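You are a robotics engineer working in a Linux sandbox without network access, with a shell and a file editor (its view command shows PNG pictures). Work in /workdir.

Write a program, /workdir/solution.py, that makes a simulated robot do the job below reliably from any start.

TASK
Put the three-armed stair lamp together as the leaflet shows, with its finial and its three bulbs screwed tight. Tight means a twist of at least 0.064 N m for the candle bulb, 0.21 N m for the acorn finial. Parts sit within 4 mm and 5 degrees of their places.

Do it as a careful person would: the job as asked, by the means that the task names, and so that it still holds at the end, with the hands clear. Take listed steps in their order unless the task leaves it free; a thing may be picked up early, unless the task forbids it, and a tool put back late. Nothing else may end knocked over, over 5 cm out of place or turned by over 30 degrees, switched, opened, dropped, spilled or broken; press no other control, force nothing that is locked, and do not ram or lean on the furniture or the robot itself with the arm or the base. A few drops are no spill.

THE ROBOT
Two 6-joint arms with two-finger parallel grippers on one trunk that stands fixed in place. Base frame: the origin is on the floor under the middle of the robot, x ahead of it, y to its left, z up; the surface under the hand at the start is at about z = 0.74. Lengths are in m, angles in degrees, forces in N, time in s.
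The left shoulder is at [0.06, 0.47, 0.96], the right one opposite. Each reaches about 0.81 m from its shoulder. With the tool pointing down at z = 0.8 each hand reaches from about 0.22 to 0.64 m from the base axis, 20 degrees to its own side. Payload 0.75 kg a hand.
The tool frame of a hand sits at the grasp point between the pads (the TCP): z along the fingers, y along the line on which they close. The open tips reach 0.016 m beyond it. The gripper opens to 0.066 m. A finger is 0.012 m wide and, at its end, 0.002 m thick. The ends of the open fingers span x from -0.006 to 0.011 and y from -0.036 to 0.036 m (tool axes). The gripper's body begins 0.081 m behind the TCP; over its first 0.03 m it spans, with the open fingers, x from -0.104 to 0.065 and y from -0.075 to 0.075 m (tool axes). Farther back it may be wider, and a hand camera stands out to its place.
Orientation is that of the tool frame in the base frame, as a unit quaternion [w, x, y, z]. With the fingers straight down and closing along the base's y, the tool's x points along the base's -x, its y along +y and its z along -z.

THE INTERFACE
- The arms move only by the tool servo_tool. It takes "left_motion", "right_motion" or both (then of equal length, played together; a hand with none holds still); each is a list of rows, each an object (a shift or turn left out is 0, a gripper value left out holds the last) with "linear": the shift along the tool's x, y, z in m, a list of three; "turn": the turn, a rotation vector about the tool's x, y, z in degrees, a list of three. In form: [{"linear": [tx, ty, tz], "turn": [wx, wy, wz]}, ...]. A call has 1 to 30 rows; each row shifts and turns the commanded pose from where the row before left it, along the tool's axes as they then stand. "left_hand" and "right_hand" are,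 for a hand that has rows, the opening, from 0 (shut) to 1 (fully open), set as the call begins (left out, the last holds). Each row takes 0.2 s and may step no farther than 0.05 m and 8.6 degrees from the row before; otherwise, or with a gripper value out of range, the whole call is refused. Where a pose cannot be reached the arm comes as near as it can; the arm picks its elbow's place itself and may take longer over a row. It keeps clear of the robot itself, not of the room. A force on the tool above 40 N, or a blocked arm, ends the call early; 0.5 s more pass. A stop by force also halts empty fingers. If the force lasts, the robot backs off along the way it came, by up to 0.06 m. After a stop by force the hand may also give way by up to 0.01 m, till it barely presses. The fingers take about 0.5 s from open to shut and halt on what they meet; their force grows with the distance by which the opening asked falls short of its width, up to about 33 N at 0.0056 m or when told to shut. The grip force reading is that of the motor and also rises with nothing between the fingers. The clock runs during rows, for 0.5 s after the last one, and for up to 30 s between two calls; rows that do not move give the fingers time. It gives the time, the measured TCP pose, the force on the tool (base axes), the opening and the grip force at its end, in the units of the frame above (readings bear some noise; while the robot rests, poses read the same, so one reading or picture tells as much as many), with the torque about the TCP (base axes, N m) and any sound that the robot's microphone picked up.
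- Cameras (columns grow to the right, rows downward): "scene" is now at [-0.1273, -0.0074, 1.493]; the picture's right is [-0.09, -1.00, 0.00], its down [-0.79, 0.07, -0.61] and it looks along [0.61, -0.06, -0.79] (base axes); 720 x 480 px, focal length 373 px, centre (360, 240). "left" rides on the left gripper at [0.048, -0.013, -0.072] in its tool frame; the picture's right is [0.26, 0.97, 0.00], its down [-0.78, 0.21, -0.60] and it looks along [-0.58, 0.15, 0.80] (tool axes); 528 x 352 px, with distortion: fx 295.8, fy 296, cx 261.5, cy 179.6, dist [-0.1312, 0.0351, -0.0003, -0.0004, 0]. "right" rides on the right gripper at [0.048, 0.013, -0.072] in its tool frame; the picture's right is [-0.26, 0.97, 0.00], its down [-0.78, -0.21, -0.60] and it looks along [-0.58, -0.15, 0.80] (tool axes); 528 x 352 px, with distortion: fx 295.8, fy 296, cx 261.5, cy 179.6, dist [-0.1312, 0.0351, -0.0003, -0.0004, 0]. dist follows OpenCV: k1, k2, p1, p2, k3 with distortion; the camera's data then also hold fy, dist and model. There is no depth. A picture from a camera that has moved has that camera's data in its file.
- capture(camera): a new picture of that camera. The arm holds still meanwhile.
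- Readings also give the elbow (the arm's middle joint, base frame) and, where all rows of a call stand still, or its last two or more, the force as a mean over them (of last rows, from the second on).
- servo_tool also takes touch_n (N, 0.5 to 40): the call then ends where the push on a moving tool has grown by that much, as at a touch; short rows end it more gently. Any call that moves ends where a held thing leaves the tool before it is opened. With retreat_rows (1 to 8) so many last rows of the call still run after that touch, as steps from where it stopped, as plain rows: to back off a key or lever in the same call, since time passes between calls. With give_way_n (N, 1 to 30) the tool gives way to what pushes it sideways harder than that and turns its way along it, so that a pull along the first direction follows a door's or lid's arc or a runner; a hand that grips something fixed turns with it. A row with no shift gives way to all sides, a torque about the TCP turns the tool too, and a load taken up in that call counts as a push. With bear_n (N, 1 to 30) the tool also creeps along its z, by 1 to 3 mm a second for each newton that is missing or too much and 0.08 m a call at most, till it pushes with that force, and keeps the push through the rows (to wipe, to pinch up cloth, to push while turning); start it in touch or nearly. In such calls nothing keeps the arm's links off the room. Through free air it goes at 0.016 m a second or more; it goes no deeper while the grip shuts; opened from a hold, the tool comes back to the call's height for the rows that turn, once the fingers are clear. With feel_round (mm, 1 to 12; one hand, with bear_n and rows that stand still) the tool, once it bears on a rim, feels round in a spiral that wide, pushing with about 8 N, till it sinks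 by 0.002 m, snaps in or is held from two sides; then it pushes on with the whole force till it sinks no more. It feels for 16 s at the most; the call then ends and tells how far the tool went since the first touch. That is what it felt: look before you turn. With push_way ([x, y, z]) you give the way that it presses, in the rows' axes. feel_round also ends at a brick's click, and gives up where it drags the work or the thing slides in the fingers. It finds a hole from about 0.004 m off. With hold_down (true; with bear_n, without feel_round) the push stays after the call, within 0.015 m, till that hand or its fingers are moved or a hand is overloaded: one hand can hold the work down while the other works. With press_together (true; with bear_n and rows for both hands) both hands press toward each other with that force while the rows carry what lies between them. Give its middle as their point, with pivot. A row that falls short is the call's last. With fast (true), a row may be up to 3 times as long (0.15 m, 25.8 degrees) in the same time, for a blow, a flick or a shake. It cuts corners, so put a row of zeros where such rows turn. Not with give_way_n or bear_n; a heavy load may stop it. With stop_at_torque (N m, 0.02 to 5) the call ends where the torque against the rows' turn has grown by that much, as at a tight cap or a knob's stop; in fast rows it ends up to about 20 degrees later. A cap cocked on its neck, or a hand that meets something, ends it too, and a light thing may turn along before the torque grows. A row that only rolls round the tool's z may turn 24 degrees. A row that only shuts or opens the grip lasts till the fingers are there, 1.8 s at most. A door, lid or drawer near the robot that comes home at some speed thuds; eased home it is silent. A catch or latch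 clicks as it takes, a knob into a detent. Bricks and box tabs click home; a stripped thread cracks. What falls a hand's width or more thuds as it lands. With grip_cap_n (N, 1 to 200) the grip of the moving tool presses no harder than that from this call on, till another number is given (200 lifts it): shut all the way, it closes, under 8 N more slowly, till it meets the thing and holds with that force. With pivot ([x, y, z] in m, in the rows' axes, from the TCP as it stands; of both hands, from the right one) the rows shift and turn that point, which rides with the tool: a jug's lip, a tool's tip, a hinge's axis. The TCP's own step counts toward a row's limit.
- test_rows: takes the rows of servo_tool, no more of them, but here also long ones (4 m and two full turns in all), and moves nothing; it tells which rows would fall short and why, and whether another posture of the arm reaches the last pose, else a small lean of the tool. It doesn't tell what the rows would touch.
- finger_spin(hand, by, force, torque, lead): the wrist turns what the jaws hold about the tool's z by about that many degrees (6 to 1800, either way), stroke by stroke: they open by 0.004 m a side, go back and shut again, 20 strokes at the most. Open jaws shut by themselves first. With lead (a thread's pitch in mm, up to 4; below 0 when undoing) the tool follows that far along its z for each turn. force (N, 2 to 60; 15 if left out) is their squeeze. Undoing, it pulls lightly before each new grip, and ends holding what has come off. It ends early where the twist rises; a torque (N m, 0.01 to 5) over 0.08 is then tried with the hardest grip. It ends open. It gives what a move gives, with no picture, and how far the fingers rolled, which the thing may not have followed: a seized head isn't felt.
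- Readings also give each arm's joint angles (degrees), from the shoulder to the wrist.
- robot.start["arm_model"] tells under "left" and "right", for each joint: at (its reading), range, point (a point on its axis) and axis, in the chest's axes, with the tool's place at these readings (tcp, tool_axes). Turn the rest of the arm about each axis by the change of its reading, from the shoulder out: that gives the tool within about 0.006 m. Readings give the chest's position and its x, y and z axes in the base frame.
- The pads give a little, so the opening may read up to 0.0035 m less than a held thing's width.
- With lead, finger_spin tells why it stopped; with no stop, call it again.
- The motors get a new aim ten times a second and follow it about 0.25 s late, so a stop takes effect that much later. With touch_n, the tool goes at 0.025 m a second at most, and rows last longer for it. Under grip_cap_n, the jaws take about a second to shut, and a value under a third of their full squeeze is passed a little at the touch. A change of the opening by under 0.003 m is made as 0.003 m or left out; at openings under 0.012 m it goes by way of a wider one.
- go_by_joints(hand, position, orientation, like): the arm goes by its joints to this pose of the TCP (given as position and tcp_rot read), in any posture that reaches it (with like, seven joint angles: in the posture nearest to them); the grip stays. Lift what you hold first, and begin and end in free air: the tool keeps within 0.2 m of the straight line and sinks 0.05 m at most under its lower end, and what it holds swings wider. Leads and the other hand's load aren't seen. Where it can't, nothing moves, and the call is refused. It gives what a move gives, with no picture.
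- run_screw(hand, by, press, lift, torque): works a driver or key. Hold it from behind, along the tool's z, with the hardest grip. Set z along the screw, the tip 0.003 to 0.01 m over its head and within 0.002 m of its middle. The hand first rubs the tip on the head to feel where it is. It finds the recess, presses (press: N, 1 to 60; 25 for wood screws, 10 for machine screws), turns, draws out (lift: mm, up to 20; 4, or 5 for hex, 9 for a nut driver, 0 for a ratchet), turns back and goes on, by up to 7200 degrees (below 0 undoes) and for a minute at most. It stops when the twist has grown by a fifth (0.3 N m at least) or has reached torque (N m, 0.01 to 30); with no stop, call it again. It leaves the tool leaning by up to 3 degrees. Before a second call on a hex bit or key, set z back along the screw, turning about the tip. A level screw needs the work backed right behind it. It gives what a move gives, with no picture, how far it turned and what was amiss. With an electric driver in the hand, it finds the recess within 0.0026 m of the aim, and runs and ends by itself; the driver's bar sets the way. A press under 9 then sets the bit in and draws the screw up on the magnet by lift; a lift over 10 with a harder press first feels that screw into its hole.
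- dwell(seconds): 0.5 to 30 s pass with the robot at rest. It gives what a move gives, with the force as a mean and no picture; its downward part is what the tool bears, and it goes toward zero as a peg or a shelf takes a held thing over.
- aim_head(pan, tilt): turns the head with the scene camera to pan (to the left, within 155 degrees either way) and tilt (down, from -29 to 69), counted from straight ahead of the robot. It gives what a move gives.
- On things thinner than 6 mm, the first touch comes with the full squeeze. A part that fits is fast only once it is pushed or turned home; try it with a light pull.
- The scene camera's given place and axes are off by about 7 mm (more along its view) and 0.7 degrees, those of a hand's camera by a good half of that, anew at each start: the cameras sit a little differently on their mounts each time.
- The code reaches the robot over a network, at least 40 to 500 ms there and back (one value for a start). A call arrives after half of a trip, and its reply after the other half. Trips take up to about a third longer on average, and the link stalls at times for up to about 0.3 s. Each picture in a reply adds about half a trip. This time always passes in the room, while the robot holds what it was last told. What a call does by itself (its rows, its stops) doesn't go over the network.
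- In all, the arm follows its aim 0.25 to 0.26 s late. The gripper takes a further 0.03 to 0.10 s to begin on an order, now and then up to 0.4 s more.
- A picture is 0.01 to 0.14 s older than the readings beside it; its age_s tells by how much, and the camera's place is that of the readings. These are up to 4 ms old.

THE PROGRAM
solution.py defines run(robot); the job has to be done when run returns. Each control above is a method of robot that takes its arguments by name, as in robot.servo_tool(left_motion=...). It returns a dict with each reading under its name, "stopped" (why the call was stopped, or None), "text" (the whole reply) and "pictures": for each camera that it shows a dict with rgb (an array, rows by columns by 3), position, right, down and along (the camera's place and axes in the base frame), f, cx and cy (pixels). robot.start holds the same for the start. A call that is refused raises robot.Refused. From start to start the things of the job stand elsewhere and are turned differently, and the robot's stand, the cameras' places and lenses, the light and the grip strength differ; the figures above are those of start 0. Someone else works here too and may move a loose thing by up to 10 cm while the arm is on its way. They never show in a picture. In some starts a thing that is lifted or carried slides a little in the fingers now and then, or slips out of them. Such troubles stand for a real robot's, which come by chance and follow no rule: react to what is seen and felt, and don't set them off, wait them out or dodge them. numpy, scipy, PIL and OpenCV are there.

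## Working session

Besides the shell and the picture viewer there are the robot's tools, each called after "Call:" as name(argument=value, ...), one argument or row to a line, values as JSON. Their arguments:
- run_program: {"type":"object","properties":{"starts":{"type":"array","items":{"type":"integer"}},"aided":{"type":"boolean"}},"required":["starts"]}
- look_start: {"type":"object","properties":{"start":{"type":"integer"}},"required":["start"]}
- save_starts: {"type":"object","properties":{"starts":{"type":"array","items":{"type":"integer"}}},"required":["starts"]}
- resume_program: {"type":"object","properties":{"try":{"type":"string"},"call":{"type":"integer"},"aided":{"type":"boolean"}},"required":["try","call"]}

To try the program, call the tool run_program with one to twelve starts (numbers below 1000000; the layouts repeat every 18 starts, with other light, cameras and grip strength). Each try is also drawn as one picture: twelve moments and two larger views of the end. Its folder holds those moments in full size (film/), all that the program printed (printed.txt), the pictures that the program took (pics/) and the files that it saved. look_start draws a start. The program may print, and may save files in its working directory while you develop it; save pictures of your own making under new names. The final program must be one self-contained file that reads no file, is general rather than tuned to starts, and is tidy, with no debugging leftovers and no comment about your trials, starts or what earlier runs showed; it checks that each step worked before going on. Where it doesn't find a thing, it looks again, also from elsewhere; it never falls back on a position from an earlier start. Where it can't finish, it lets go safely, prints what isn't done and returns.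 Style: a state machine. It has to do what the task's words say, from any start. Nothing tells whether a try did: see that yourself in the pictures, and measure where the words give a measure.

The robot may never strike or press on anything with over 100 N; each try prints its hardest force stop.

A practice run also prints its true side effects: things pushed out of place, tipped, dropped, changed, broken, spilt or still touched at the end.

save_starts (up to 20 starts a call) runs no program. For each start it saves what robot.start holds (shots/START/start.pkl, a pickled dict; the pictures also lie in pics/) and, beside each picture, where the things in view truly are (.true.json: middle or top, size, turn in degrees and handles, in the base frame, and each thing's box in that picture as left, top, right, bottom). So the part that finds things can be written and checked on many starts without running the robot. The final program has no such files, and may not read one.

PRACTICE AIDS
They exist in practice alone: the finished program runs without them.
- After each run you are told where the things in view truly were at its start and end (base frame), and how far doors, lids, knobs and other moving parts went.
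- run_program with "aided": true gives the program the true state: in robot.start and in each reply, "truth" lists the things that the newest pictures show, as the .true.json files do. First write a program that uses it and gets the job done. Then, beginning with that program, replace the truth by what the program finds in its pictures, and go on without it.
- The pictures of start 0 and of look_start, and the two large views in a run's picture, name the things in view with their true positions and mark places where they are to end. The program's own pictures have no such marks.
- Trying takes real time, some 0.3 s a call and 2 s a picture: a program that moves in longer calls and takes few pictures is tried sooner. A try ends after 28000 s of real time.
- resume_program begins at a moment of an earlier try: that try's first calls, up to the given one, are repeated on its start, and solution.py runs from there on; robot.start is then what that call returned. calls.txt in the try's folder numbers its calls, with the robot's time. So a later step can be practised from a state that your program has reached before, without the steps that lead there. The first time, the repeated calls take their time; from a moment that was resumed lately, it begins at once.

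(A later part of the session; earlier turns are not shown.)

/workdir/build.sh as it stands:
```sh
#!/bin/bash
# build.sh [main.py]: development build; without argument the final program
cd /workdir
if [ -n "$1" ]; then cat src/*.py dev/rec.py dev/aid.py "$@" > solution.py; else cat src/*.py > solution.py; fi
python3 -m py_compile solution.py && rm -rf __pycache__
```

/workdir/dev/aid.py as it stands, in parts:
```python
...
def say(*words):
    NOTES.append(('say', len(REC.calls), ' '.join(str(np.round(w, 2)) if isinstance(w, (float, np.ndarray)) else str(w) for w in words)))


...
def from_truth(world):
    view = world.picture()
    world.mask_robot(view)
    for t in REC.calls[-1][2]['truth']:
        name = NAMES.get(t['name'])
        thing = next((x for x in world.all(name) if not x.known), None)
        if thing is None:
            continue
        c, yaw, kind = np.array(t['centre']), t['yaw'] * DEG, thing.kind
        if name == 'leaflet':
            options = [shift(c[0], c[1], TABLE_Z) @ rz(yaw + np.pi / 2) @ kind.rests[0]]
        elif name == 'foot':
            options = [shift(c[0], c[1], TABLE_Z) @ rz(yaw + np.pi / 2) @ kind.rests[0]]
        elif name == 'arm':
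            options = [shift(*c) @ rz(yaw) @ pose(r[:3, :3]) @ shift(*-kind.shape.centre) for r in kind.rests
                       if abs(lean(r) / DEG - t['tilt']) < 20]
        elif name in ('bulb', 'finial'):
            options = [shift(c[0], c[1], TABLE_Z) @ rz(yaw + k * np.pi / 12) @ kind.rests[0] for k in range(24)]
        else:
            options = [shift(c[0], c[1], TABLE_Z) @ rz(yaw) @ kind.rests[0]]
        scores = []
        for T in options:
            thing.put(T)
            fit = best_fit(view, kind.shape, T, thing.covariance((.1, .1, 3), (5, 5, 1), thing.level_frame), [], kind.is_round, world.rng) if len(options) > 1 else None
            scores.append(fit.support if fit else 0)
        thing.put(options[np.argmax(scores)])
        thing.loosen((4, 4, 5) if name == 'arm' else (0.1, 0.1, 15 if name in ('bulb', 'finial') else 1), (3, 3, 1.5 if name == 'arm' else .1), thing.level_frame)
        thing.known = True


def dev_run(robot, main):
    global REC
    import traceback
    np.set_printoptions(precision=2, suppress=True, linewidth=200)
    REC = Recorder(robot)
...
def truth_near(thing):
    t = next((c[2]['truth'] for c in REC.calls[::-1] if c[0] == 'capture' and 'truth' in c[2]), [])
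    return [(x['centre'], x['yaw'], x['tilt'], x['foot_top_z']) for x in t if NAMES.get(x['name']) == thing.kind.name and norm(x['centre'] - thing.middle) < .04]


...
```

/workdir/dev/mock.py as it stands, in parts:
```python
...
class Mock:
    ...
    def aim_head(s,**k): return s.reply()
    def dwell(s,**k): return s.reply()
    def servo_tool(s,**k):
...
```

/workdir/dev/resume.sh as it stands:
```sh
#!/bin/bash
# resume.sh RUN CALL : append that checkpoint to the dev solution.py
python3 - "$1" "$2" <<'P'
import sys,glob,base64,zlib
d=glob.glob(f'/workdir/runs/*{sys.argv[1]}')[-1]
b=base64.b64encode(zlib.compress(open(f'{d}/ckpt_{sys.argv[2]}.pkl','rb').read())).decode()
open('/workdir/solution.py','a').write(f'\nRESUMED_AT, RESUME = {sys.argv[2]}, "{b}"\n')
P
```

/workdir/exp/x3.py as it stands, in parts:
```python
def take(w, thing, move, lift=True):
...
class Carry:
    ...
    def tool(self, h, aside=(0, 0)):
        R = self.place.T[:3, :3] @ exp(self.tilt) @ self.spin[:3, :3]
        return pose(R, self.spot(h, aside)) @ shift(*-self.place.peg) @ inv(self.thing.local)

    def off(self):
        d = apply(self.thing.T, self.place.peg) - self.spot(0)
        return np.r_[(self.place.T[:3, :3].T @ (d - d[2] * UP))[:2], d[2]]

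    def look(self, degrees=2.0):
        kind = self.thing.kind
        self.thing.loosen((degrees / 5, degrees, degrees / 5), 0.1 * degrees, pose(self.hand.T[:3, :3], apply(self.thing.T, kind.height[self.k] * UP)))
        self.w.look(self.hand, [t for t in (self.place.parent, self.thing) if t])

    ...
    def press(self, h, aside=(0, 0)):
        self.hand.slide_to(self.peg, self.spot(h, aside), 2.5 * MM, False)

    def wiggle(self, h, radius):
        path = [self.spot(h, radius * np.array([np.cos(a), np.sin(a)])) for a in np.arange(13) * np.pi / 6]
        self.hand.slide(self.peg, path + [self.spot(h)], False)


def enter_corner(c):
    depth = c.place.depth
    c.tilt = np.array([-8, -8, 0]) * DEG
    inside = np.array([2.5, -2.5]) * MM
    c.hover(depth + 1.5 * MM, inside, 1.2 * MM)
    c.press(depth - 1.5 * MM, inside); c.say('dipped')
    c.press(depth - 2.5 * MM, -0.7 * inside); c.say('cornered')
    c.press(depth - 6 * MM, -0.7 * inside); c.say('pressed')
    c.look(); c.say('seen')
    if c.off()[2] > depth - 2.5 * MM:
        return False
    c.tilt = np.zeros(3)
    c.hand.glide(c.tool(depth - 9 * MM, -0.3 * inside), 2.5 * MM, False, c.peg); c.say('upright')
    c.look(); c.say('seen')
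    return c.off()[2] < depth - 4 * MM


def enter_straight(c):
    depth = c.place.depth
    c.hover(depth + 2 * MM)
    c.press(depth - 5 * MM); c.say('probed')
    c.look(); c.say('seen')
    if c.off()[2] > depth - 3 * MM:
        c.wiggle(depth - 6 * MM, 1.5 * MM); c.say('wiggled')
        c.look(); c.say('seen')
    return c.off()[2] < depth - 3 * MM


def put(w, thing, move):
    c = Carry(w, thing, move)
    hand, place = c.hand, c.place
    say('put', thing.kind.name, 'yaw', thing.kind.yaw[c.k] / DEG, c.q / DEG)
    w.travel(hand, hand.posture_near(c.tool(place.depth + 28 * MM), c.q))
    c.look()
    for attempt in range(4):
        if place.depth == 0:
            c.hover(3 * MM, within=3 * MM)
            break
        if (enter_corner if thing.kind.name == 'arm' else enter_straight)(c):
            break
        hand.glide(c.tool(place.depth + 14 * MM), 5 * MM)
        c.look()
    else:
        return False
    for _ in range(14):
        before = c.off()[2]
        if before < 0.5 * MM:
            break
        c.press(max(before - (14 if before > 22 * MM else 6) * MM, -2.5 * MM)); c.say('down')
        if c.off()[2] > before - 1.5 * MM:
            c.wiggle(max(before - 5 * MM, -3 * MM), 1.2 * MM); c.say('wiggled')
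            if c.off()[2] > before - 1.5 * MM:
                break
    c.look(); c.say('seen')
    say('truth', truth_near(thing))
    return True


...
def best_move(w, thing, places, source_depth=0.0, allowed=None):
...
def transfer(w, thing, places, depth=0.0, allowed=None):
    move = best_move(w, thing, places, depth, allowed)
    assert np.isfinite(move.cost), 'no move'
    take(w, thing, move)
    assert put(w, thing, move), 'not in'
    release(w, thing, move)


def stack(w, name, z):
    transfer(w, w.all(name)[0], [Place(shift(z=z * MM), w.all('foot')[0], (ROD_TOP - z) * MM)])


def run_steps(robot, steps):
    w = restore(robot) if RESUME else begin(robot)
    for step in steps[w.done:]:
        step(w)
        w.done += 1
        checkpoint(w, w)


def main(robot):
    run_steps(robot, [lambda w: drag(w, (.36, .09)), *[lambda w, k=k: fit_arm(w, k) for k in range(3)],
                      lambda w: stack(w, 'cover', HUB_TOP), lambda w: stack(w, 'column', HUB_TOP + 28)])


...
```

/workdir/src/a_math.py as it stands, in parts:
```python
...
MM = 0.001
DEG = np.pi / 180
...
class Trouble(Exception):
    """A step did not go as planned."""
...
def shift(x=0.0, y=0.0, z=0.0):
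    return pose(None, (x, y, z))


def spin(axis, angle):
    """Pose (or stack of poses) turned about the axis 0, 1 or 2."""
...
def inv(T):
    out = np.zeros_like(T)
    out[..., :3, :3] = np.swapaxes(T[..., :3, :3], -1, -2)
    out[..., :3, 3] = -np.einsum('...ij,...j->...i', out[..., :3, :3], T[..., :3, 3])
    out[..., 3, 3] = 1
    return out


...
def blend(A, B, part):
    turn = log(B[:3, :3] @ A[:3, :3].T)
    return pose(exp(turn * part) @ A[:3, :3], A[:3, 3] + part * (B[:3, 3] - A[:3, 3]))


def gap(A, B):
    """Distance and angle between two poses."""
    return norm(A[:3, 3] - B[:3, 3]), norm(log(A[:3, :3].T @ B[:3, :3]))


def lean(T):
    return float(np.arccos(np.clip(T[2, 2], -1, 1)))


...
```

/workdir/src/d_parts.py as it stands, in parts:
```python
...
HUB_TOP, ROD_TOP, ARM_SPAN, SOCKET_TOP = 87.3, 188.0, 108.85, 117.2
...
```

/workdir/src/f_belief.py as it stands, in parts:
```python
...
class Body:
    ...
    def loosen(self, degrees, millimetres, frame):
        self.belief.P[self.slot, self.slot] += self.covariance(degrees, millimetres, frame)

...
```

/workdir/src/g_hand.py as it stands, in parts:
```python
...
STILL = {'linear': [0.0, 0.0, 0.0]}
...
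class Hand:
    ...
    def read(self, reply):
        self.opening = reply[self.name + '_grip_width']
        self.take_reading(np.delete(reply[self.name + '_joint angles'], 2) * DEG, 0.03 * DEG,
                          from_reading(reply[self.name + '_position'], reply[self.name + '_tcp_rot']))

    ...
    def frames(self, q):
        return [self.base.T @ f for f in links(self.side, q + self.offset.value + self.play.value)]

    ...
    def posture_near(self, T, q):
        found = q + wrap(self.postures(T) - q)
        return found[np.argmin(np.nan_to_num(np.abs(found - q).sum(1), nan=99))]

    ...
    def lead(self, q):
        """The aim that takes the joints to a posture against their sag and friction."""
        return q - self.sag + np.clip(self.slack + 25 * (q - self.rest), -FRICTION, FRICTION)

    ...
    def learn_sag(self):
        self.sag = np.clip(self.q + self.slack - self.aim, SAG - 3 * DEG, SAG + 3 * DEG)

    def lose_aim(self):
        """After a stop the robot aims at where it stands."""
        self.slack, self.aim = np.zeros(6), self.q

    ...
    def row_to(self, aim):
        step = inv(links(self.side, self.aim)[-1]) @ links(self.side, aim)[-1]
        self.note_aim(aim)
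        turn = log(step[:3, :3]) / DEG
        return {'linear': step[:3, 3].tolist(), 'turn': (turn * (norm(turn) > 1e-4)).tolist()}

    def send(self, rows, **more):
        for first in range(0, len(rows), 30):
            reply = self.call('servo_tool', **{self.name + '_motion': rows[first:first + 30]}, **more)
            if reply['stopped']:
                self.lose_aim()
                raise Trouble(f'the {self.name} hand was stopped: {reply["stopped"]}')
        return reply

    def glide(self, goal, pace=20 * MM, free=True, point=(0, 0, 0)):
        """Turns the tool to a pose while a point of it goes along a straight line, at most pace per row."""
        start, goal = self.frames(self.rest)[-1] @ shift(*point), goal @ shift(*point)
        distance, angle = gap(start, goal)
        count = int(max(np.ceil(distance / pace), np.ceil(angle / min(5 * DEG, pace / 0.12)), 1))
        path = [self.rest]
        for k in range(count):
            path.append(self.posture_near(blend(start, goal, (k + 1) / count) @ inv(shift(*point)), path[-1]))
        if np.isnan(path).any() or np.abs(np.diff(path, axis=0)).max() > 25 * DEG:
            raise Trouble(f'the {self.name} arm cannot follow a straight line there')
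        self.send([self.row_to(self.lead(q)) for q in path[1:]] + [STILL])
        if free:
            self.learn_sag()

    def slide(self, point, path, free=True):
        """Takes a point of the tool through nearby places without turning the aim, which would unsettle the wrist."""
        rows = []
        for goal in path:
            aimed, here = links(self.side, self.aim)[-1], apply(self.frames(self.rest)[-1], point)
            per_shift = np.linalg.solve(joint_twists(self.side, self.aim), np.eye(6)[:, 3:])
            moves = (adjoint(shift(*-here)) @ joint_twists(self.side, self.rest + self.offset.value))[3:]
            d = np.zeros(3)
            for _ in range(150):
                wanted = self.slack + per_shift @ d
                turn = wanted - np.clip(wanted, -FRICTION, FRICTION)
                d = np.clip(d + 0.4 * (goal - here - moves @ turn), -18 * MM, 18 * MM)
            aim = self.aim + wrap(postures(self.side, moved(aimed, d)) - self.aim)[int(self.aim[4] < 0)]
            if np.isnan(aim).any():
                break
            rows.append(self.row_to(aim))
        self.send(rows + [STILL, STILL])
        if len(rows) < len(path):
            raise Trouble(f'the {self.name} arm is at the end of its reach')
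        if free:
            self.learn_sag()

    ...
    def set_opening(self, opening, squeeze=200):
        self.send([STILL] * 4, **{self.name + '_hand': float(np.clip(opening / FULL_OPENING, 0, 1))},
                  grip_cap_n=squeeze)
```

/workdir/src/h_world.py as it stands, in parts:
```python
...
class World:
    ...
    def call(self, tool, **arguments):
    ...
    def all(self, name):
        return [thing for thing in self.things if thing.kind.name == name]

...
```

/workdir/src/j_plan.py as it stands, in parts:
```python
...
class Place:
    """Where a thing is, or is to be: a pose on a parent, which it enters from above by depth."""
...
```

```bash
cd /workdir && python3 dev/lg.py 011_start1 45 | grep -v funnel | sed 's/\[ */[/g; s/  */ /g' | cut -c1-170
```

```text
48 released [1.99 -1.2 0.6 ] [0.09 0.04 2. ] [([0.362, 0.088, 0.834], -81.0, 0, [0.74, 0.928])]
48 take arm left pitch 0.0 yaw 180.0 cost 0.09 [1.52 28.92 100.74 3.31 48.75 98.99]
63 settled [-0.54 -0.06 0.09 -0.08 0.07 -0.01]
65 grip 20.5 31.1
67 in hand [0.72 0.02 0.08 -0.09 -0.24 0.25] sag [-0.01 1.49 0.57 -0.02 0.36 0.16]
67 put arm yaw 180.0 [51.21 14.13 113.06 3.01 50.36 3.4 ]
78 dipped [2.36 -2.32 20.27] virtual [2.5 -2.51 19.3 ] tilt [-7.97 -7.16 -0.54] F [0.8 0.9 0.9]
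79 cornered [1.8 -0.2 15.42] virtual [-1.75 1.74 18.3 ] tilt [-8.25 -8.03 -0.31] F [-1.4 4.2 -0.8]
80 pressed [1.91 -0.24 14.53] virtual [-1.8 1.72 14.84] tilt [-8.22 -8.14 -0.29] F [-2.6 4. 2.5]
81 seen [0.21 -0.1 17.73] virtual [-3.38 1.82 18.29] tilt [-8.41 -5.95 -0.43] F [-2.6 4. 2.5]
82 upright [0.58 0.64 9.29] virtual [-0.76 0.71 11.79] tilt [0.01 -0.31 -0.24] F [0.7 -2.4 -2.1]
83 seen [-0.25 -0.59 10.61] virtual [-1.21 -0.41 13.44] tilt [-0.37 0.73 0.26] F [0.7 -2.4 -2.1]
84 down [-0.23 -0.06 5.09] virtual [-0.01 0.01 4.62] tilt [-0.28 1.78 0.31] F [-0.3 2.5 3.5]
85 down [-0.48 -0.34 4.83] virtual [0. -0. -0.91] tilt [-0.28 2.01 0.17] F [-2.7 3.4 16.5]
86 wiggled [-0.21 -0.4 3.93] virtual [-0.03 0.02 0.09] tilt [-0.23 1.5 0.26] F [-0.8 2.2 10.8]
87 seen [-0.35 -0.9 4.37] virtual [-0.29 -0.22 1.1 ] tilt [-0.41 1.99 0.39] F [-0.8 2.2 10.8]
87 truth [([0.316, 0.146, 0.827], 129.0, 2, [0.792, 0.863])]
91 released [1.32 0.07 0.74] [-0.37 2.51 0.27] [([0.316, 0.146, 0.827], 129.0, 2, [0.792, 0.863])]
91 take arm left pitch 0.0 yaw 180.0 cost 0.27 [17.8 52.82 55.41 2.19 68.64 98.16]
100 settled [-0.61 0.03 -0.05 -0.48 0.44 0.69]
102 grip 20.5 30.9
104 in hand [0.61 -0.37 -0.09 0.44 -0.21 1. ] sag [-0.05 1.93 1.1 0.16 -0.17 -0.07]
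104 put arm yaw 180.0 [41.13 44.47 60.48 2.99 72.56 -126.5 ]
114 dipped [2.17 -3.7 20.78] virtual [2.49 -2.51 19.29] tilt [-9.15 -9.05 -0.44] F [1.4 -0.4 -0.5]
115 cornered [-2.04 0.81 18.87] virtual [-1.77 1.75 18.31] tilt [-8.4 -8.46 -0.39] F [4.5 -2.6 -2.5]
116 pressed [-2.23 1. 15.54] virtual [-1.77 1.72 14.8 ] tilt [-8.6 -8.59 -0.39] F [3.2 -2. -1.4]
117 seen [-1.38 1.04 15.17] virtual [-1.69 1.92 14.83] tilt [-8.62 -8.69 -0.43] F [3.2 -2. -1.4]
118 upright [-2.16 1.29 15.46] virtual [-1.05 0.77 11.65] tilt [-0.12 -0.45 -0.19] F [-4.5 3.1 -0.5]
119 seen [-1.07 0.69 15.58] virtual [-0.31 0.39 12.03] tilt [-0.24 -0.54 -0.12] F [-4.5 3.1 -0.5]
120 down [-0.95 0.22 13.54] virtual [0. 0.01 9.58] tilt [-0.15 -0.5 -0.13] F [-3.5 3.6 -1. ]
121 down [0.4 -1.47 12.68] virtual [0.02 -0.01 7.56] tilt [-0.53 -0.79 -0.13] F [0.9 -0.4 -0.6]
122 wiggled [-0.64 0.27 12.62] virtual [-0.01 -0.04 8.6 ] tilt [0.06 -0.36 -0.07] F [-0.7 -0.1 -1.7]
123 seen [-0. -0.1 12.22] virtual [-0.12 -0.14 8.47] tilt [-0.01 -0.33 -0.02] F [-0.7 -0.1 -1.7]
123 truth [([0.449, 0.09, 0.822], 30.0, 30, [0.76, 0.884])]
127 released [-1.49 0.41 13.31] [0.14 -0.27 -0.01] []
127 take arm left pitch 0.0 yaw 180.0 cost 0.43 [22.6 16.85 123.38 1.6 37.73 -161.13]
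138 settled [0. -0.44 -0.35 0.24 -0.21 -0.19]
140 grip 20.5 30.8
142 in hand [-0.42 -0.04 -0.91 -0.46 0.02 -0.18] sag [-0. 1.17 0.46 -0.18 0.21 0.14]
142 put arm yaw 180.0 [61.05 44.89 59.86 3.08 73.11 133.3 ]
153 dipped [3.72 -0.98 20.14] virtual [2.52 -2.5 19.3 ] tilt [-8.24 -8.43 0.14] F [1.1 -2.8 0.4]
154 cornered [0.27 -0.36 18.14] virtual [-1.74 1.74 18.28] tilt [-8.8 -8.31 0.03] F [-3.5 3.2 0.3]
155 pressed [0.75 0.18 14.82] virtual [-1.74 1.75 14.8 ] tilt [-8.62 -8.48 -0.01] F [0.4 -1.7 0.5]
156 seen [-0.02 0.14 17.38] virtual [-3.23 1.39 17.51] tilt [-8.43 -6.61 0.33] F [0.4 -1.7 0.5]
157 upright [0.76 1.18 8.51] virtual [-0.84 0.78 11.74] tilt [-0.52 0.1 -0.31] F [1.8 -3.4 -0.8]
158 seen [-0.74 1.27 12.19] virtual [-2.82 0.35 15.62] tilt [-0.63 2.84 -0.33] F [1.8 -3.4 -0.8]
159 down [-0.13 0.37 9.34] virtual [-0. 0.02 6.23] tilt [-0.05 2.44 -0.24] F [-1.8 3.3 7.6]
160 down [0. 0.67 9.06] virtual [-0. -0. 3.34] tilt [0.18 2.33 -0.25] F [-0.6 3.6 10.9]
161 wiggled [-0.31 0.53 9.53] virtual [0.03 0.04 4.43] tilt [-0.11 2.55 -0.24] F [-2.2 3.6 1.9]
162 seen [-0.89 0.8 11.6 ] virtual [-1.04 -0.14 6.47] tilt [-0.26 3.86 -0.56] F [-2.2 3.6 1.9]
162 truth [([0.335, 0.019, 0.833], -111.0, 4, [0.796, 0.871])]
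166 released [3. 1.22 6.32] [-1.43 4.72 0.02] [([0.335, 0.019, 0.833], -111.0, 4, [0.796, 0.871])]
166 take cover left pitch 7.5 yaw 45.0 cost 0.74 [39.06 25.79 115.34 14.14 38.68 -107.87]
176 settled [-0.48 0.07 0.62 -0.35 0.19 0.52]
178 grip 24.3 30.9
180 in hand [-0.17 -0.23 0.57 -0.14 -0.31 1.38] sag [0.01 1.17 0.57 -0.16 -0. 0.08]
180 put cover yaw 210.0 [47.92 31.62 83.18 11.16 63.43 -93.07]
190 probed [0.45 -0.4 96.09] virtual [-0.05 -0.1 95.69] tilt [0.04 -0.14 0.25] F [0.7 -0.3 -0.2]
191 seen [0.85 -0.17 95.94] virtual [0.11 -0.06 95.82] tilt [0.04 -0.19 0.2 ] F [0.7 -0.3 -0.2]
192 down [0.51 -0.65 87.66] virtual [-0.05 -0.08 81.93] tilt [0.16 -0.04 0.35] F [1.4 1.3 11.6]
193 down [0.6 -0.93 87.34] virtual [-0.14 -0.14 73.65] tilt [0.83 0.27 0.06] F [-3.3 3.8 17.1]
194 wiggled [-0.2 0.34 81.16] virtual [-0.1 -0.07 82.65] tilt [-0.56 -1.08 0.02] F [2.1 -1.9 -2.2]
195 down [0.09 -0.16 67.42] virtual [-0.01 -0.03 67.13] tilt [0.05 -0.53 -0.04] F [0. -0.8 0.4]
196 down [-0.02 -0.58 54.42] virtual [-0.03 -0.04 53.4 ] tilt [0.1 -0.67 -0.11] F [-0.7 1.1 0.6]
197 down [0.23 -0.04 41.22] virtual [-0.03 -0.03 40.4 ] tilt [0.2 -0.55 -0.37] F [-0.5 -0.5 -0.4]
198 down [-0.18 -0.1 27.81] virtual [-0.02 -0.01 27.2 ] tilt [0.25 -0.63 -0.32] F [0.6 -0.9 0. ]
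199 down [0.06 0.03 14.01] virtual [-0.01 0. 13.8 ] tilt [0.24 -0.76 -0.48] F [-0.1 -0.2 0.3]
200 down [0.08 -0.34 10.8 ] virtual [-0.01 -0. 8.01] tilt [0.36 -0.69 -0.45] F [-0.5 1.4 2.9]
201 down [-0.12 -0.23 7.47] virtual [-0. 0. 4.8] tilt [0.36 -0.78 -0.45] F [-0.5 0.4 1.7]
202 down [-0.19 -0.21 2.51] virtual [-0. 0.01 1.46] tilt [0.31 -0.79 -0.53] F [-0.3 -0.3 1.3]
203 down [-0.07 -0.5 1.48] virtual [0. 0.01 -2.5 ] tilt [0.39 -0.69 -0.64] F [-1.2 1.7 8. ]
204 wiggled [-0.32 -0.45 1.53] virtual [-0.01 0. -2.47] tilt [0.17 -1.01 -0.6 ] F [1. 0. 3.3]
205 seen [-0.5 -0.94 1.46] virtual [-0.82 -0.56 -2.27] tilt [-0.76 -0.16 -0.45] F [1. 0. 3.3]
205 truth [([0.362, 0.088, 0.842], 174.0, 1, [0.828, 0.857])]
209 released [-0.52 0.86 2.21] [0.47 -0.67 165.22] [([0.362, 0.089, 0.842], 174.0, 0, [0.828, 0.857])]
209 take column left pitch 0.0 yaw 255.0 cost 0.0 [-0.46 16.18 127.78 3.11 33.61 -6.99]
218 settled [0.29 0.74 -0. -0.59 -0.01 -0.45]
220 grip 24.0 30.5
222 in hand [-1.04 -0.2 0.03 -0.06 -1.7 0.16] sag [-0.17 0.85 0.75 0.09 -0.03 -0.16]
222 put column yaw 300.0 [50.92 27.94 79.83 3.41 69.58 3.05]
232 probed [-0.52 -0.93 69.42] virtual [-0.05 -0.29 67.68] tilt [-0.55 0.32 -0.11] F [2.2 -1.7 1. ]
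233 seen [-0.21 -0.9 69.33] virtual [-0.01 -0.22 67.92] tilt [-0.79 0.43 -0.13] F [2.2 -1.7 1. ]
234 down [-0.42 -1.14 59.77] virtual [0. -0.2 55.29] tilt [-1.2 0.54 -0.09] F [1.5 -0.8 5.6]
235 down [1.12 -3.49 59.3 ] virtual [-0. -0.16 45.74] tilt [-2.5 0.89 -0.04] F [1.7 -0.5 12.8]
236 wiggled [-0.33 -0.59 58.82] virtual [0.01 -0.23 54.79] tilt [-0.76 0.34 -0.13] F [-0.7 1.9 -0.8]
237 seen [-0.14 -0.59 58.93] virtual [0.15 -0.39 55.08] tilt [-0.88 0.48 -0.19] F [-0.7 1.9 -0.8]
237 truth [([0.362, 0.088, 0.943], 62.0, 1, [0.913, 0.974])]
241 released [-0.38 -0.17 60.29] [-0.8 0.15 44.86] []
```

View /workdir/runs/011_start1/film.png

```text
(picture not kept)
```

```bash
cd /workdir && python3 dev/lg.py 011_start1 100 117 -c -f | grep -v -E "funnel|fit (bulb|shade|cover|column|finial|arm hold|arm#[79])" | sed 's/\[ */[/g; s/  */ /g' | cut -c1-170; python3 dev/lg.py 011_start1 0 117 -f | grep leafl; python3 dev/ov.py 011_start1 "[5,11,104,107,108,109,110,117]" 3 1
```

```text
100 > servo_tool left rows3 {} t122 p[599.5 290.3 800. ] F[-5.8 1.4 0.6] M[-0.06 -0.02 0.04] w43.5 g0 
100 settled [-0.61 0.03 -0.05 -0.48 0.44 0.69]
101 > servo_tool left rows4 {'left_hand': 0.0, 'grip_cap_n': 200} t124 p[599.6 291.3 800.1] F[-5. 1.2 0.7] M[-0.08 0. -0.01] w20.5 g31 
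102 > servo_tool left rows3 {} t125 p[599.7 291.4 800.1] F[-5.5 1.4 1.5] M[-0.04 -0.04 -0.02] w20.5 g31 
102 grip 20.5 30.9
103 > servo_tool left rows7 {} t127 p[596.9 292. 836.5] F[0.4 -0.6 -2.7] M[-0.04 -0.03 0.04] w20.5 g31 
104 > capture left
104 fit arm#8 s0.66 n373 [-0.5 0.1 -0.1 -0.4 -0.4 -0.5] sig [0.9 2. 2. 1.4 0.7 0.8]
104 in hand [0.61 -0.37 -0.09 0.44 -0.21 1. ] sag [-0.05 1.93 1.1 0.16 -0.17 -0.07]
104 put arm yaw 180.0 [41.13 44.47 60.48 2.99 72.56 -126.5 ]
105 > go_by_joints left rows0 {} t130 p[544.8 189. 872.9] F[6.4 -3.2 -1.8] M[0.07 0.03 0.08] w20.2 g31 
106 > go_by_joints left rows0 {} t132 p[466.9 100. 905. ] F[5. -4. -1.9] M[0.06 0. 0.02] w19.8 g32 
107 > capture left
107 fit foot#3 s0.66 n148 [-0.1 0.7 0. -0.5 -0.1 0.8] sig [0.1 0.2 0.2 0.4 0.4 0.5]
107 fit arm#8 s0.29 n362 [1. 0.3 0.6 -0.9 -0. 0.9] sig [0.6 2. 0.5 0.8 0.4 1.3]
108 > servo_tool left rows4 {} t134 p[462.4 107. 902.6] F[4.7 -4.6 -1. ] M[0.02 0.04 -0.02] w19.8 g31 
109 > capture left
109 fit foot#3 s0.59 n170 [-0.1 0.6 0. -0. 0. 0.5] sig [0.1 0.1 0.2 0.4 0.3 0.5]
109 fit arm#8 s0.31 n359 [-0.1 -0.6 1.4 -0.7 -0.7 0.4] sig [0.6 2. 0.6 1. 0.4 1.2]
110 > servo_tool left rows3 {} t136 p[461.6 105.9 900.1] F[4.3 -2.8 -1.3] M[-0.01 0.06 -0.02] w19.8 g31 
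111 > servo_tool left rows3 {} t137 p[461. 106.2 897.2] F[3.9 -2.7 -1.4] M[0.05 0.03 -0.07] w19.8 g31 
112 > servo_tool left rows3 {} t138 p[460.7 106.5 894.2] F[1.8 -2.1 -1.3] M[0. 0.03 0. ] w19.8 g31 
113 > servo_tool left rows3 {} t140 p[460.8 106.8 892.7] F[2.2 -2.2 -1.2] M[0.03 0.06 -0.02] w19.8 g31 
114 > servo_tool left rows4 {} t141 p[460.5 105.5 891.2] F[1.4 -0.4 -0.5] M[0.02 0.06 -0.03] w19.8 g31 
114 dipped [2.17 -3.7 20.78] virtual [2.49 -2.51 19.29] tilt [-9.15 -9.05 -0.44] F [1.4 -0.4 -0.5]
115 > servo_tool left rows5 {} t143 p[456.3 108.6 888.3] F[4.5 -2.6 -2.5] M[-0.02 0.03 -0.02] w19.8 g31 
115 cornered [-2.04 0.81 18.87] virtual [-1.77 1.75 18.31] tilt [-8.4 -8.46 -0.39] F [4.5 -2.6 -2.5]
116 > servo_tool left rows4 {} t144 p[456. 109. 885.2] F[3.2 -2. -1.4] M[0.05 0.03 -0.01] w19.8 g31 
116 pressed [-2.23 1. 15.54] virtual [-1.77 1.72 14.8 ] tilt [-8.6 -8.59 -0.39] F [3.2 -2. -1.4]
117 > capture left
117 fit foot#3 s0.57 n218 [-0.1 0.3 -0.2 -0. 0.1 0.5] sig [0.1 0.1 0.2 0.3 0.3 0.4]
117 fit arm#8 s0.36 n350 [0.8 -0.1 -0.1 -1. 0.5 0.8] sig [0.8 2.8 0.8 1.4 0.6 1.6]
117 seen [-1.38 1.04 15.17] virtual [-1.69 1.92 14.83] tilt [-8.62 -8.69 -0.43] F [3.2 -2. -1.4]
['5 scene', '11 left', '104 left', '107 left', '109 left', '117 left']
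```

View /workdir/tmp/a.png

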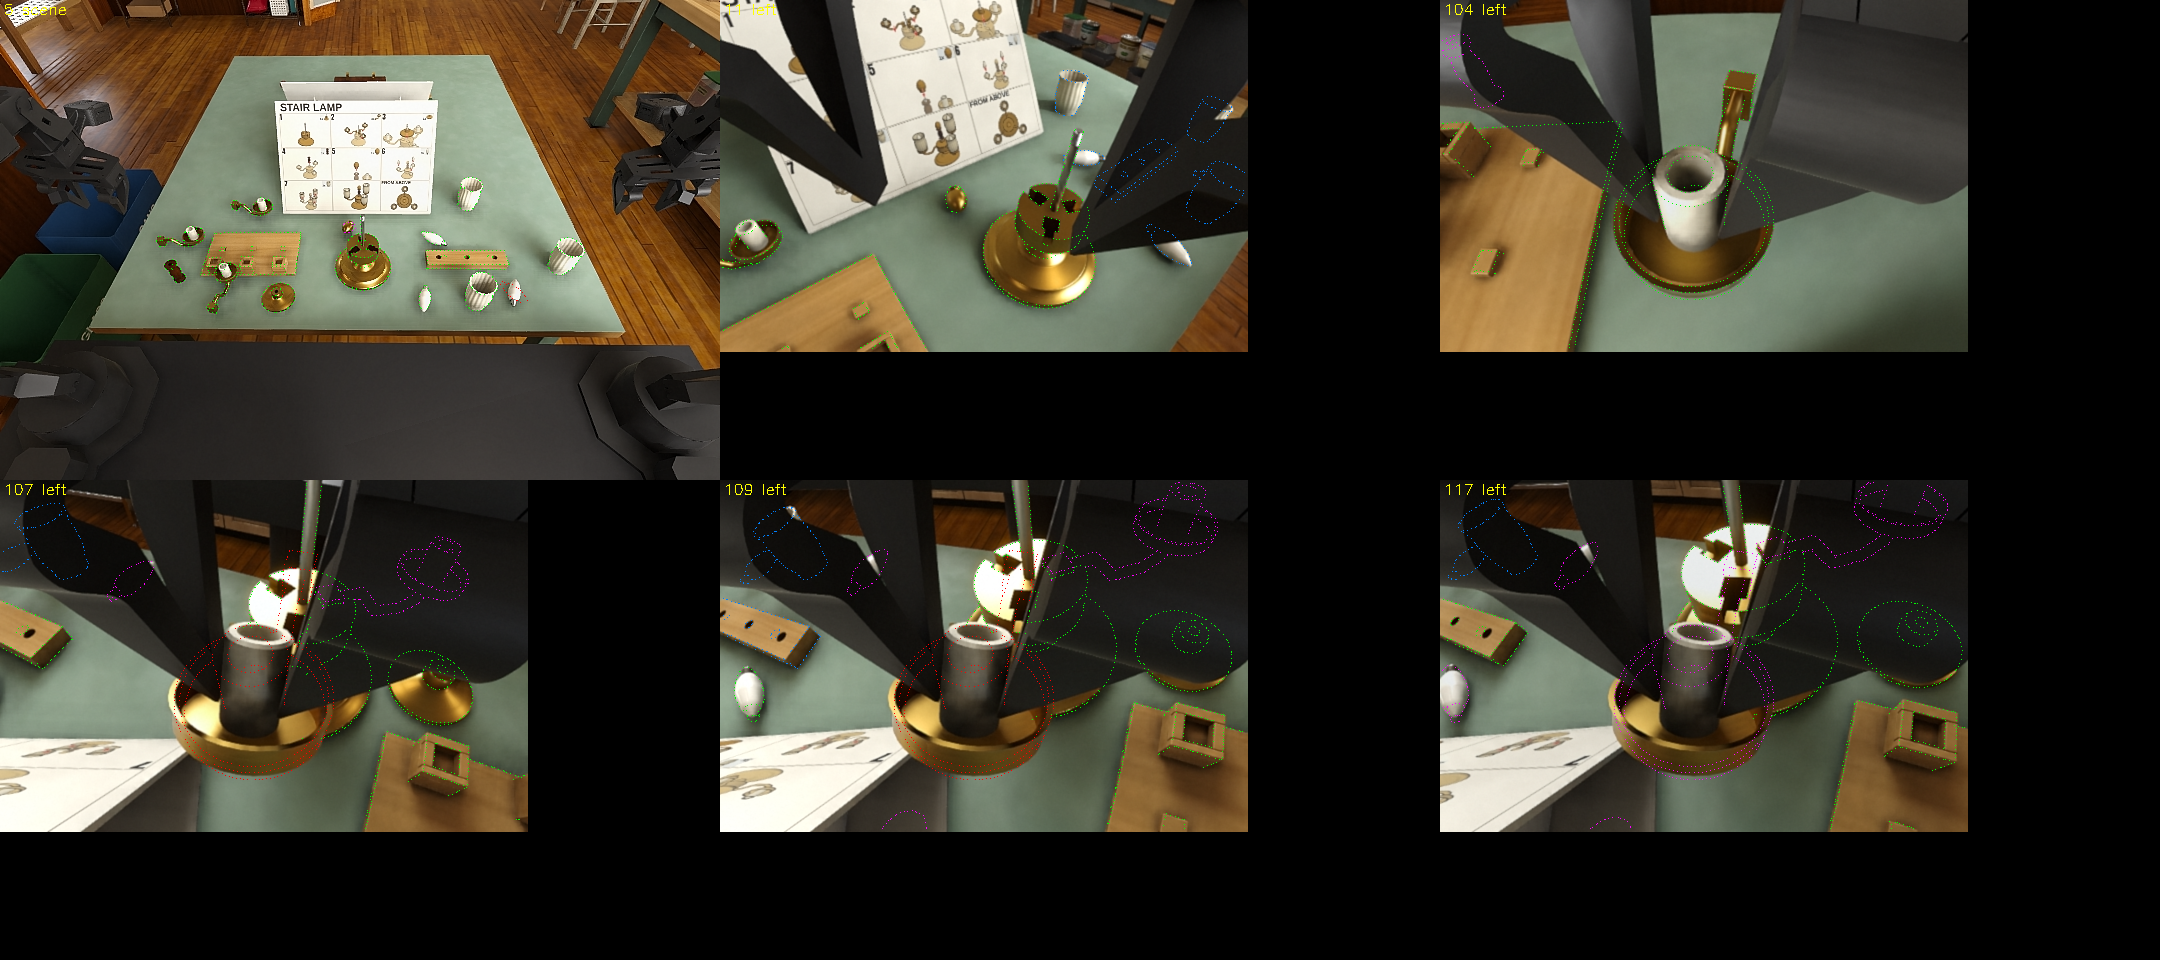

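```bash
cd /workdir
python3 - <<'E'
s=open('dev/aid.py').read()
s=s.replace("for t in REC.calls[-1][2]['truth']:\n        name","for t in REC.calls[-1][2]['truth'] + [x for x in REC.start.get('truth', []) if x['name'] == 'leaflet']:\n        name")
s=s.replace("""        thing.known = True


def dev_run""","""        thing.known = True
    leaflet = world.all('leaflet')[0]
    if not leaflet.known:
        say('no leaflet')


def dev_run""")
s=s.replace("fit.support if fit else 0)","fit.support * min(fit.edges, 30) if fit else 0)")
open('dev/aid.py','w').write(s)
s=open('src/g_hand.py').read()
a=s.index("    def glide("); b=s.index("    def slide(")
s=s[:a]+'''    def follow(self, poses, free=True):
        """Takes the tool through poses that lie a row apart."""
        path = [self.rest]
        for T in poses:
            path.append(self.posture_near(T, path[-1]))
        if np.isnan(path).any() or np.abs(np.diff(path, axis=0)).max() > 25 * DEG:
            raise Trouble(f'the {self.name} arm cannot follow that path')
        self.send([self.row_to(self.lead(q)) for q in path[1:]] + [STILL])
        if free:
            self.learn_sag()

    def glide(self, goal, pace=20 * MM, free=True, point=(0, 0, 0)):
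        """Turns the tool to a pose while a point of it goes along a straight line, at most pace per row."""
        start, goal = self.frames(self.rest)[-1] @ shift(*point), goal @ shift(*point)
        distance, angle = gap(start, goal)
        count = int(max(np.ceil(distance / pace), np.ceil(angle / min(5 * DEG, pace / 0.12)), 1))
        self.follow([blend(start, goal, (k + 1) / count) @ inv(shift(*point)) for k in range(count)], free)

'''+s[b:]
open('src/g_hand.py','w').write(s)

s=open('exp/x3.py').read()
a=s.index("    def wiggle("); b=s.index("def enter_corner")
s=s[:a]+'''    def wiggle(self, h0, h1, radius, rock=0.0, bias=0.0):
        poses = []
        for k in range(1, 25):
            size, angle = min(1, k / 3, (24 - k) / 6), k * np.pi / 4
            self.tilt = np.array([0.4 * size * rock * np.cos(0.75 * angle), size * rock * np.sin(0.75 * angle) - bias * min(1, k / 3), 0]) * DEG
            poses.append(self.tool(h0 + (h1 - h0) * min(1, k / 18), size * radius * np.array([np.cos(angle), np.sin(angle)])))
        self.hand.follow(poses, False)


'''+s[b:]
s=s.replace("c.wiggle(depth - 6 * MM, 1.5 * MM)","c.wiggle(c.off()[2] - 2 * MM, c.off()[2] - 3 * MM, 2 * MM)")
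s=s.replace("""    c.tilt = np.zeros(3)
    c.hand.glide(c.tool(depth - 9 * MM, -0.3 * inside), 2.5 * MM, False, c.peg); c.say('upright')
    c.look(); c.say('seen')
    return c.off()[2] < depth - 4 * MM
""","""    c.tilt = np.array([0, -2, 0]) * DEG
    c.hand.glide(c.tool(depth - 8 * MM), 2.5 * MM, False, c.peg); c.say('upright')
    c.look(); c.say('seen')
    return c.off()[2] < depth - 3.5 * MM
""")
a=s.index("    for _ in range(14):"); b=s.index("    say('truth', truth_near")
s=s[:a]+'''    stuck = 0
    for _ in range(18):
        before = c.off()[2]
        if before < 1 * MM or stuck == (1 if thing.kind.name in ('bulb', 'finial') else 3):
            break
        if thing.kind.name == 'arm':
            c.wiggle(before - 1 * MM, max(before - 12 * MM, -3 * MM), 1.2 * MM, 2.5, 1.5); c.say('rocked')
            c.look(); c.say('seen')
        else:
            step = 7 if before < 16 * MM or before > place.depth - 18 * MM else 14
            goal = max(before - step * MM, -2.5 * MM)
            c.press(goal); c.say('down')
            if c.off()[2] > max(goal + 3 * MM, 2 * MM):
                c.wiggle(c.off()[2] - 1 * MM, c.off()[2] - 4 * MM, (2 + 0.5 * stuck) * MM); c.say('wiggled')
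        stuck = stuck + 1 if c.off()[2] > before - 1 * MM else 0
        if stuck and c.off()[2] < 2.5 * MM:
            break
    c.look(); c.say('seen')
'''+s[b:]
s=s.replace("def run_steps(","""def spin(w, thing, torque, lead, squeeze, by=720):
    kind = thing.kind
    move = best_move(w, thing, [Place(thing.T)], 0, kind.pitch == 0)
    take(w, thing, move, None)
    hand = move.hand
    for _ in range(3):
        r = w.call('finger_spin', hand=hand.name, by=by, force=squeeze, torque=torque, lead=lead)
        say('spin', [l for l in r['text'].split('\\n') if not l.startswith(('left_', 'right_', 'chest', 'head'))], hand.q / DEG, hand.T[:3, 3] / MM)
        hand.lose_aim()
        thing.loosen(2, (1, 1, 4), thing.level_frame)
        w.look(hand, [thing])
        say('now', (inv(thing.parent.T) @ thing.T)[:3, 3] / MM, lean(thing.T) / DEG, truth_near(thing), truth_near(w.all('foot')[0]))
        if 'twist' in r['text']:
            break
    hand.set_opening(.05)
    hand.glide(hand.T @ shift(z=-60 * MM), 10 * MM)


def socket(w, k):
    return Place(shift(z=-14 * MM), w.all('arm')[k], 14 * MM)


def run_steps(""")
s=s.replace("def spin(w,","def screw(w,")
s=s.replace("lambda w: stack(w, 'column', HUB_TOP + 28)])","""lambda w: stack(w, 'column', HUB_TOP + 28),
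                      lambda w: stack(w, 'finial', HUB_TOP + 88), lambda w: screw(w, w.all('finial')[0], .27, 1.25, 30),
                      lambda w: transfer(w, w.all('bulb')[1], [socket(w, 2)]), lambda w: screw(w, w.all('bulb')[1], .085, 2.8, 15)])""")
open('exp/x3.py','w').write(s)
E
./build.sh exp/x3.py && sed -i 's/    def dwell(s,\*\*k): return s.reply()/    def dwell(s,**k): return s.reply()\n    def finger_spin(s,**k): return dict(s.reply(),text="twist")/' dev/mock.py && python3 dev/mock.py 1 | grep -E "take|put|Trace|Error|line|spin" | cut -c1-200 | tail -32
```

```text
Traceback (most recent call last):
  File "<string>", line 1625, in dev_run
  File "<string>", line 1936, in main
  File "<string>", line 1930, in run_steps
  File "<string>", line 1938, in <lambda>
  File "<string>", line 1902, in stack
  File "<string>", line 1895, in transfer
AssertionError: no move
21 take foot right pitch 30.0 yaw 45.0 cost 0.58 [53.16 37.69 79.49 -1.15 32.82  2.04]
41 take arm left pitch 0.0 yaw 180.0 cost 0.08 [ 2.15 30.56 98.28  0.65 52.43 95.07]
59 put arm yaw 180.0 [ 51.25  15.02 111.93   0.    53.05  -1.85]
83 take arm left pitch -7.5 yaw 210.0 cost 0.71 [ 16.03  53.31  54.8    6.85  69.87 119.61]
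94 put arm yaw 210.0 [ 44.71  44.98  60.06  -7.72  73.99 -96.32]
119 take arm left pitch 0.0 yaw 180.0 cost 0.46 [  22.73   17.76  121.62    0.23   40.58 -166.22]
130 put arm yaw 180.0 [ 61.78  44.97  59.74   0.01  75.29 128.68]
158 take cover left pitch 22.5 yaw 30.0 cost 0.56 [  33.48   32.84  105.3    22.41   56.84 -138.35]
171 put cover yaw 300.0 [ 51.38  20.54 105.46   1.27  31.51  -2.66]
201 take column left pitch 0.0 yaw 270.0 cost 0.0 [  0.8   16.86 126.28   0.01  36.85   5.79]
214 put column yaw 300.0 [51.67 28.92 78.27  0.01 72.8  -1.44]
239 Traceback (most recent call last):
  File "<string>", line 1625, in dev_run
  File "<string>", line 1936, in main
  File "<string>", line 1930, in run_steps
  File "<string>", line 1938, in <lambda>
  File "<string>", line 1902, in stack
  File "<string>", line 1895, in transfer
AssertionError: no move
```

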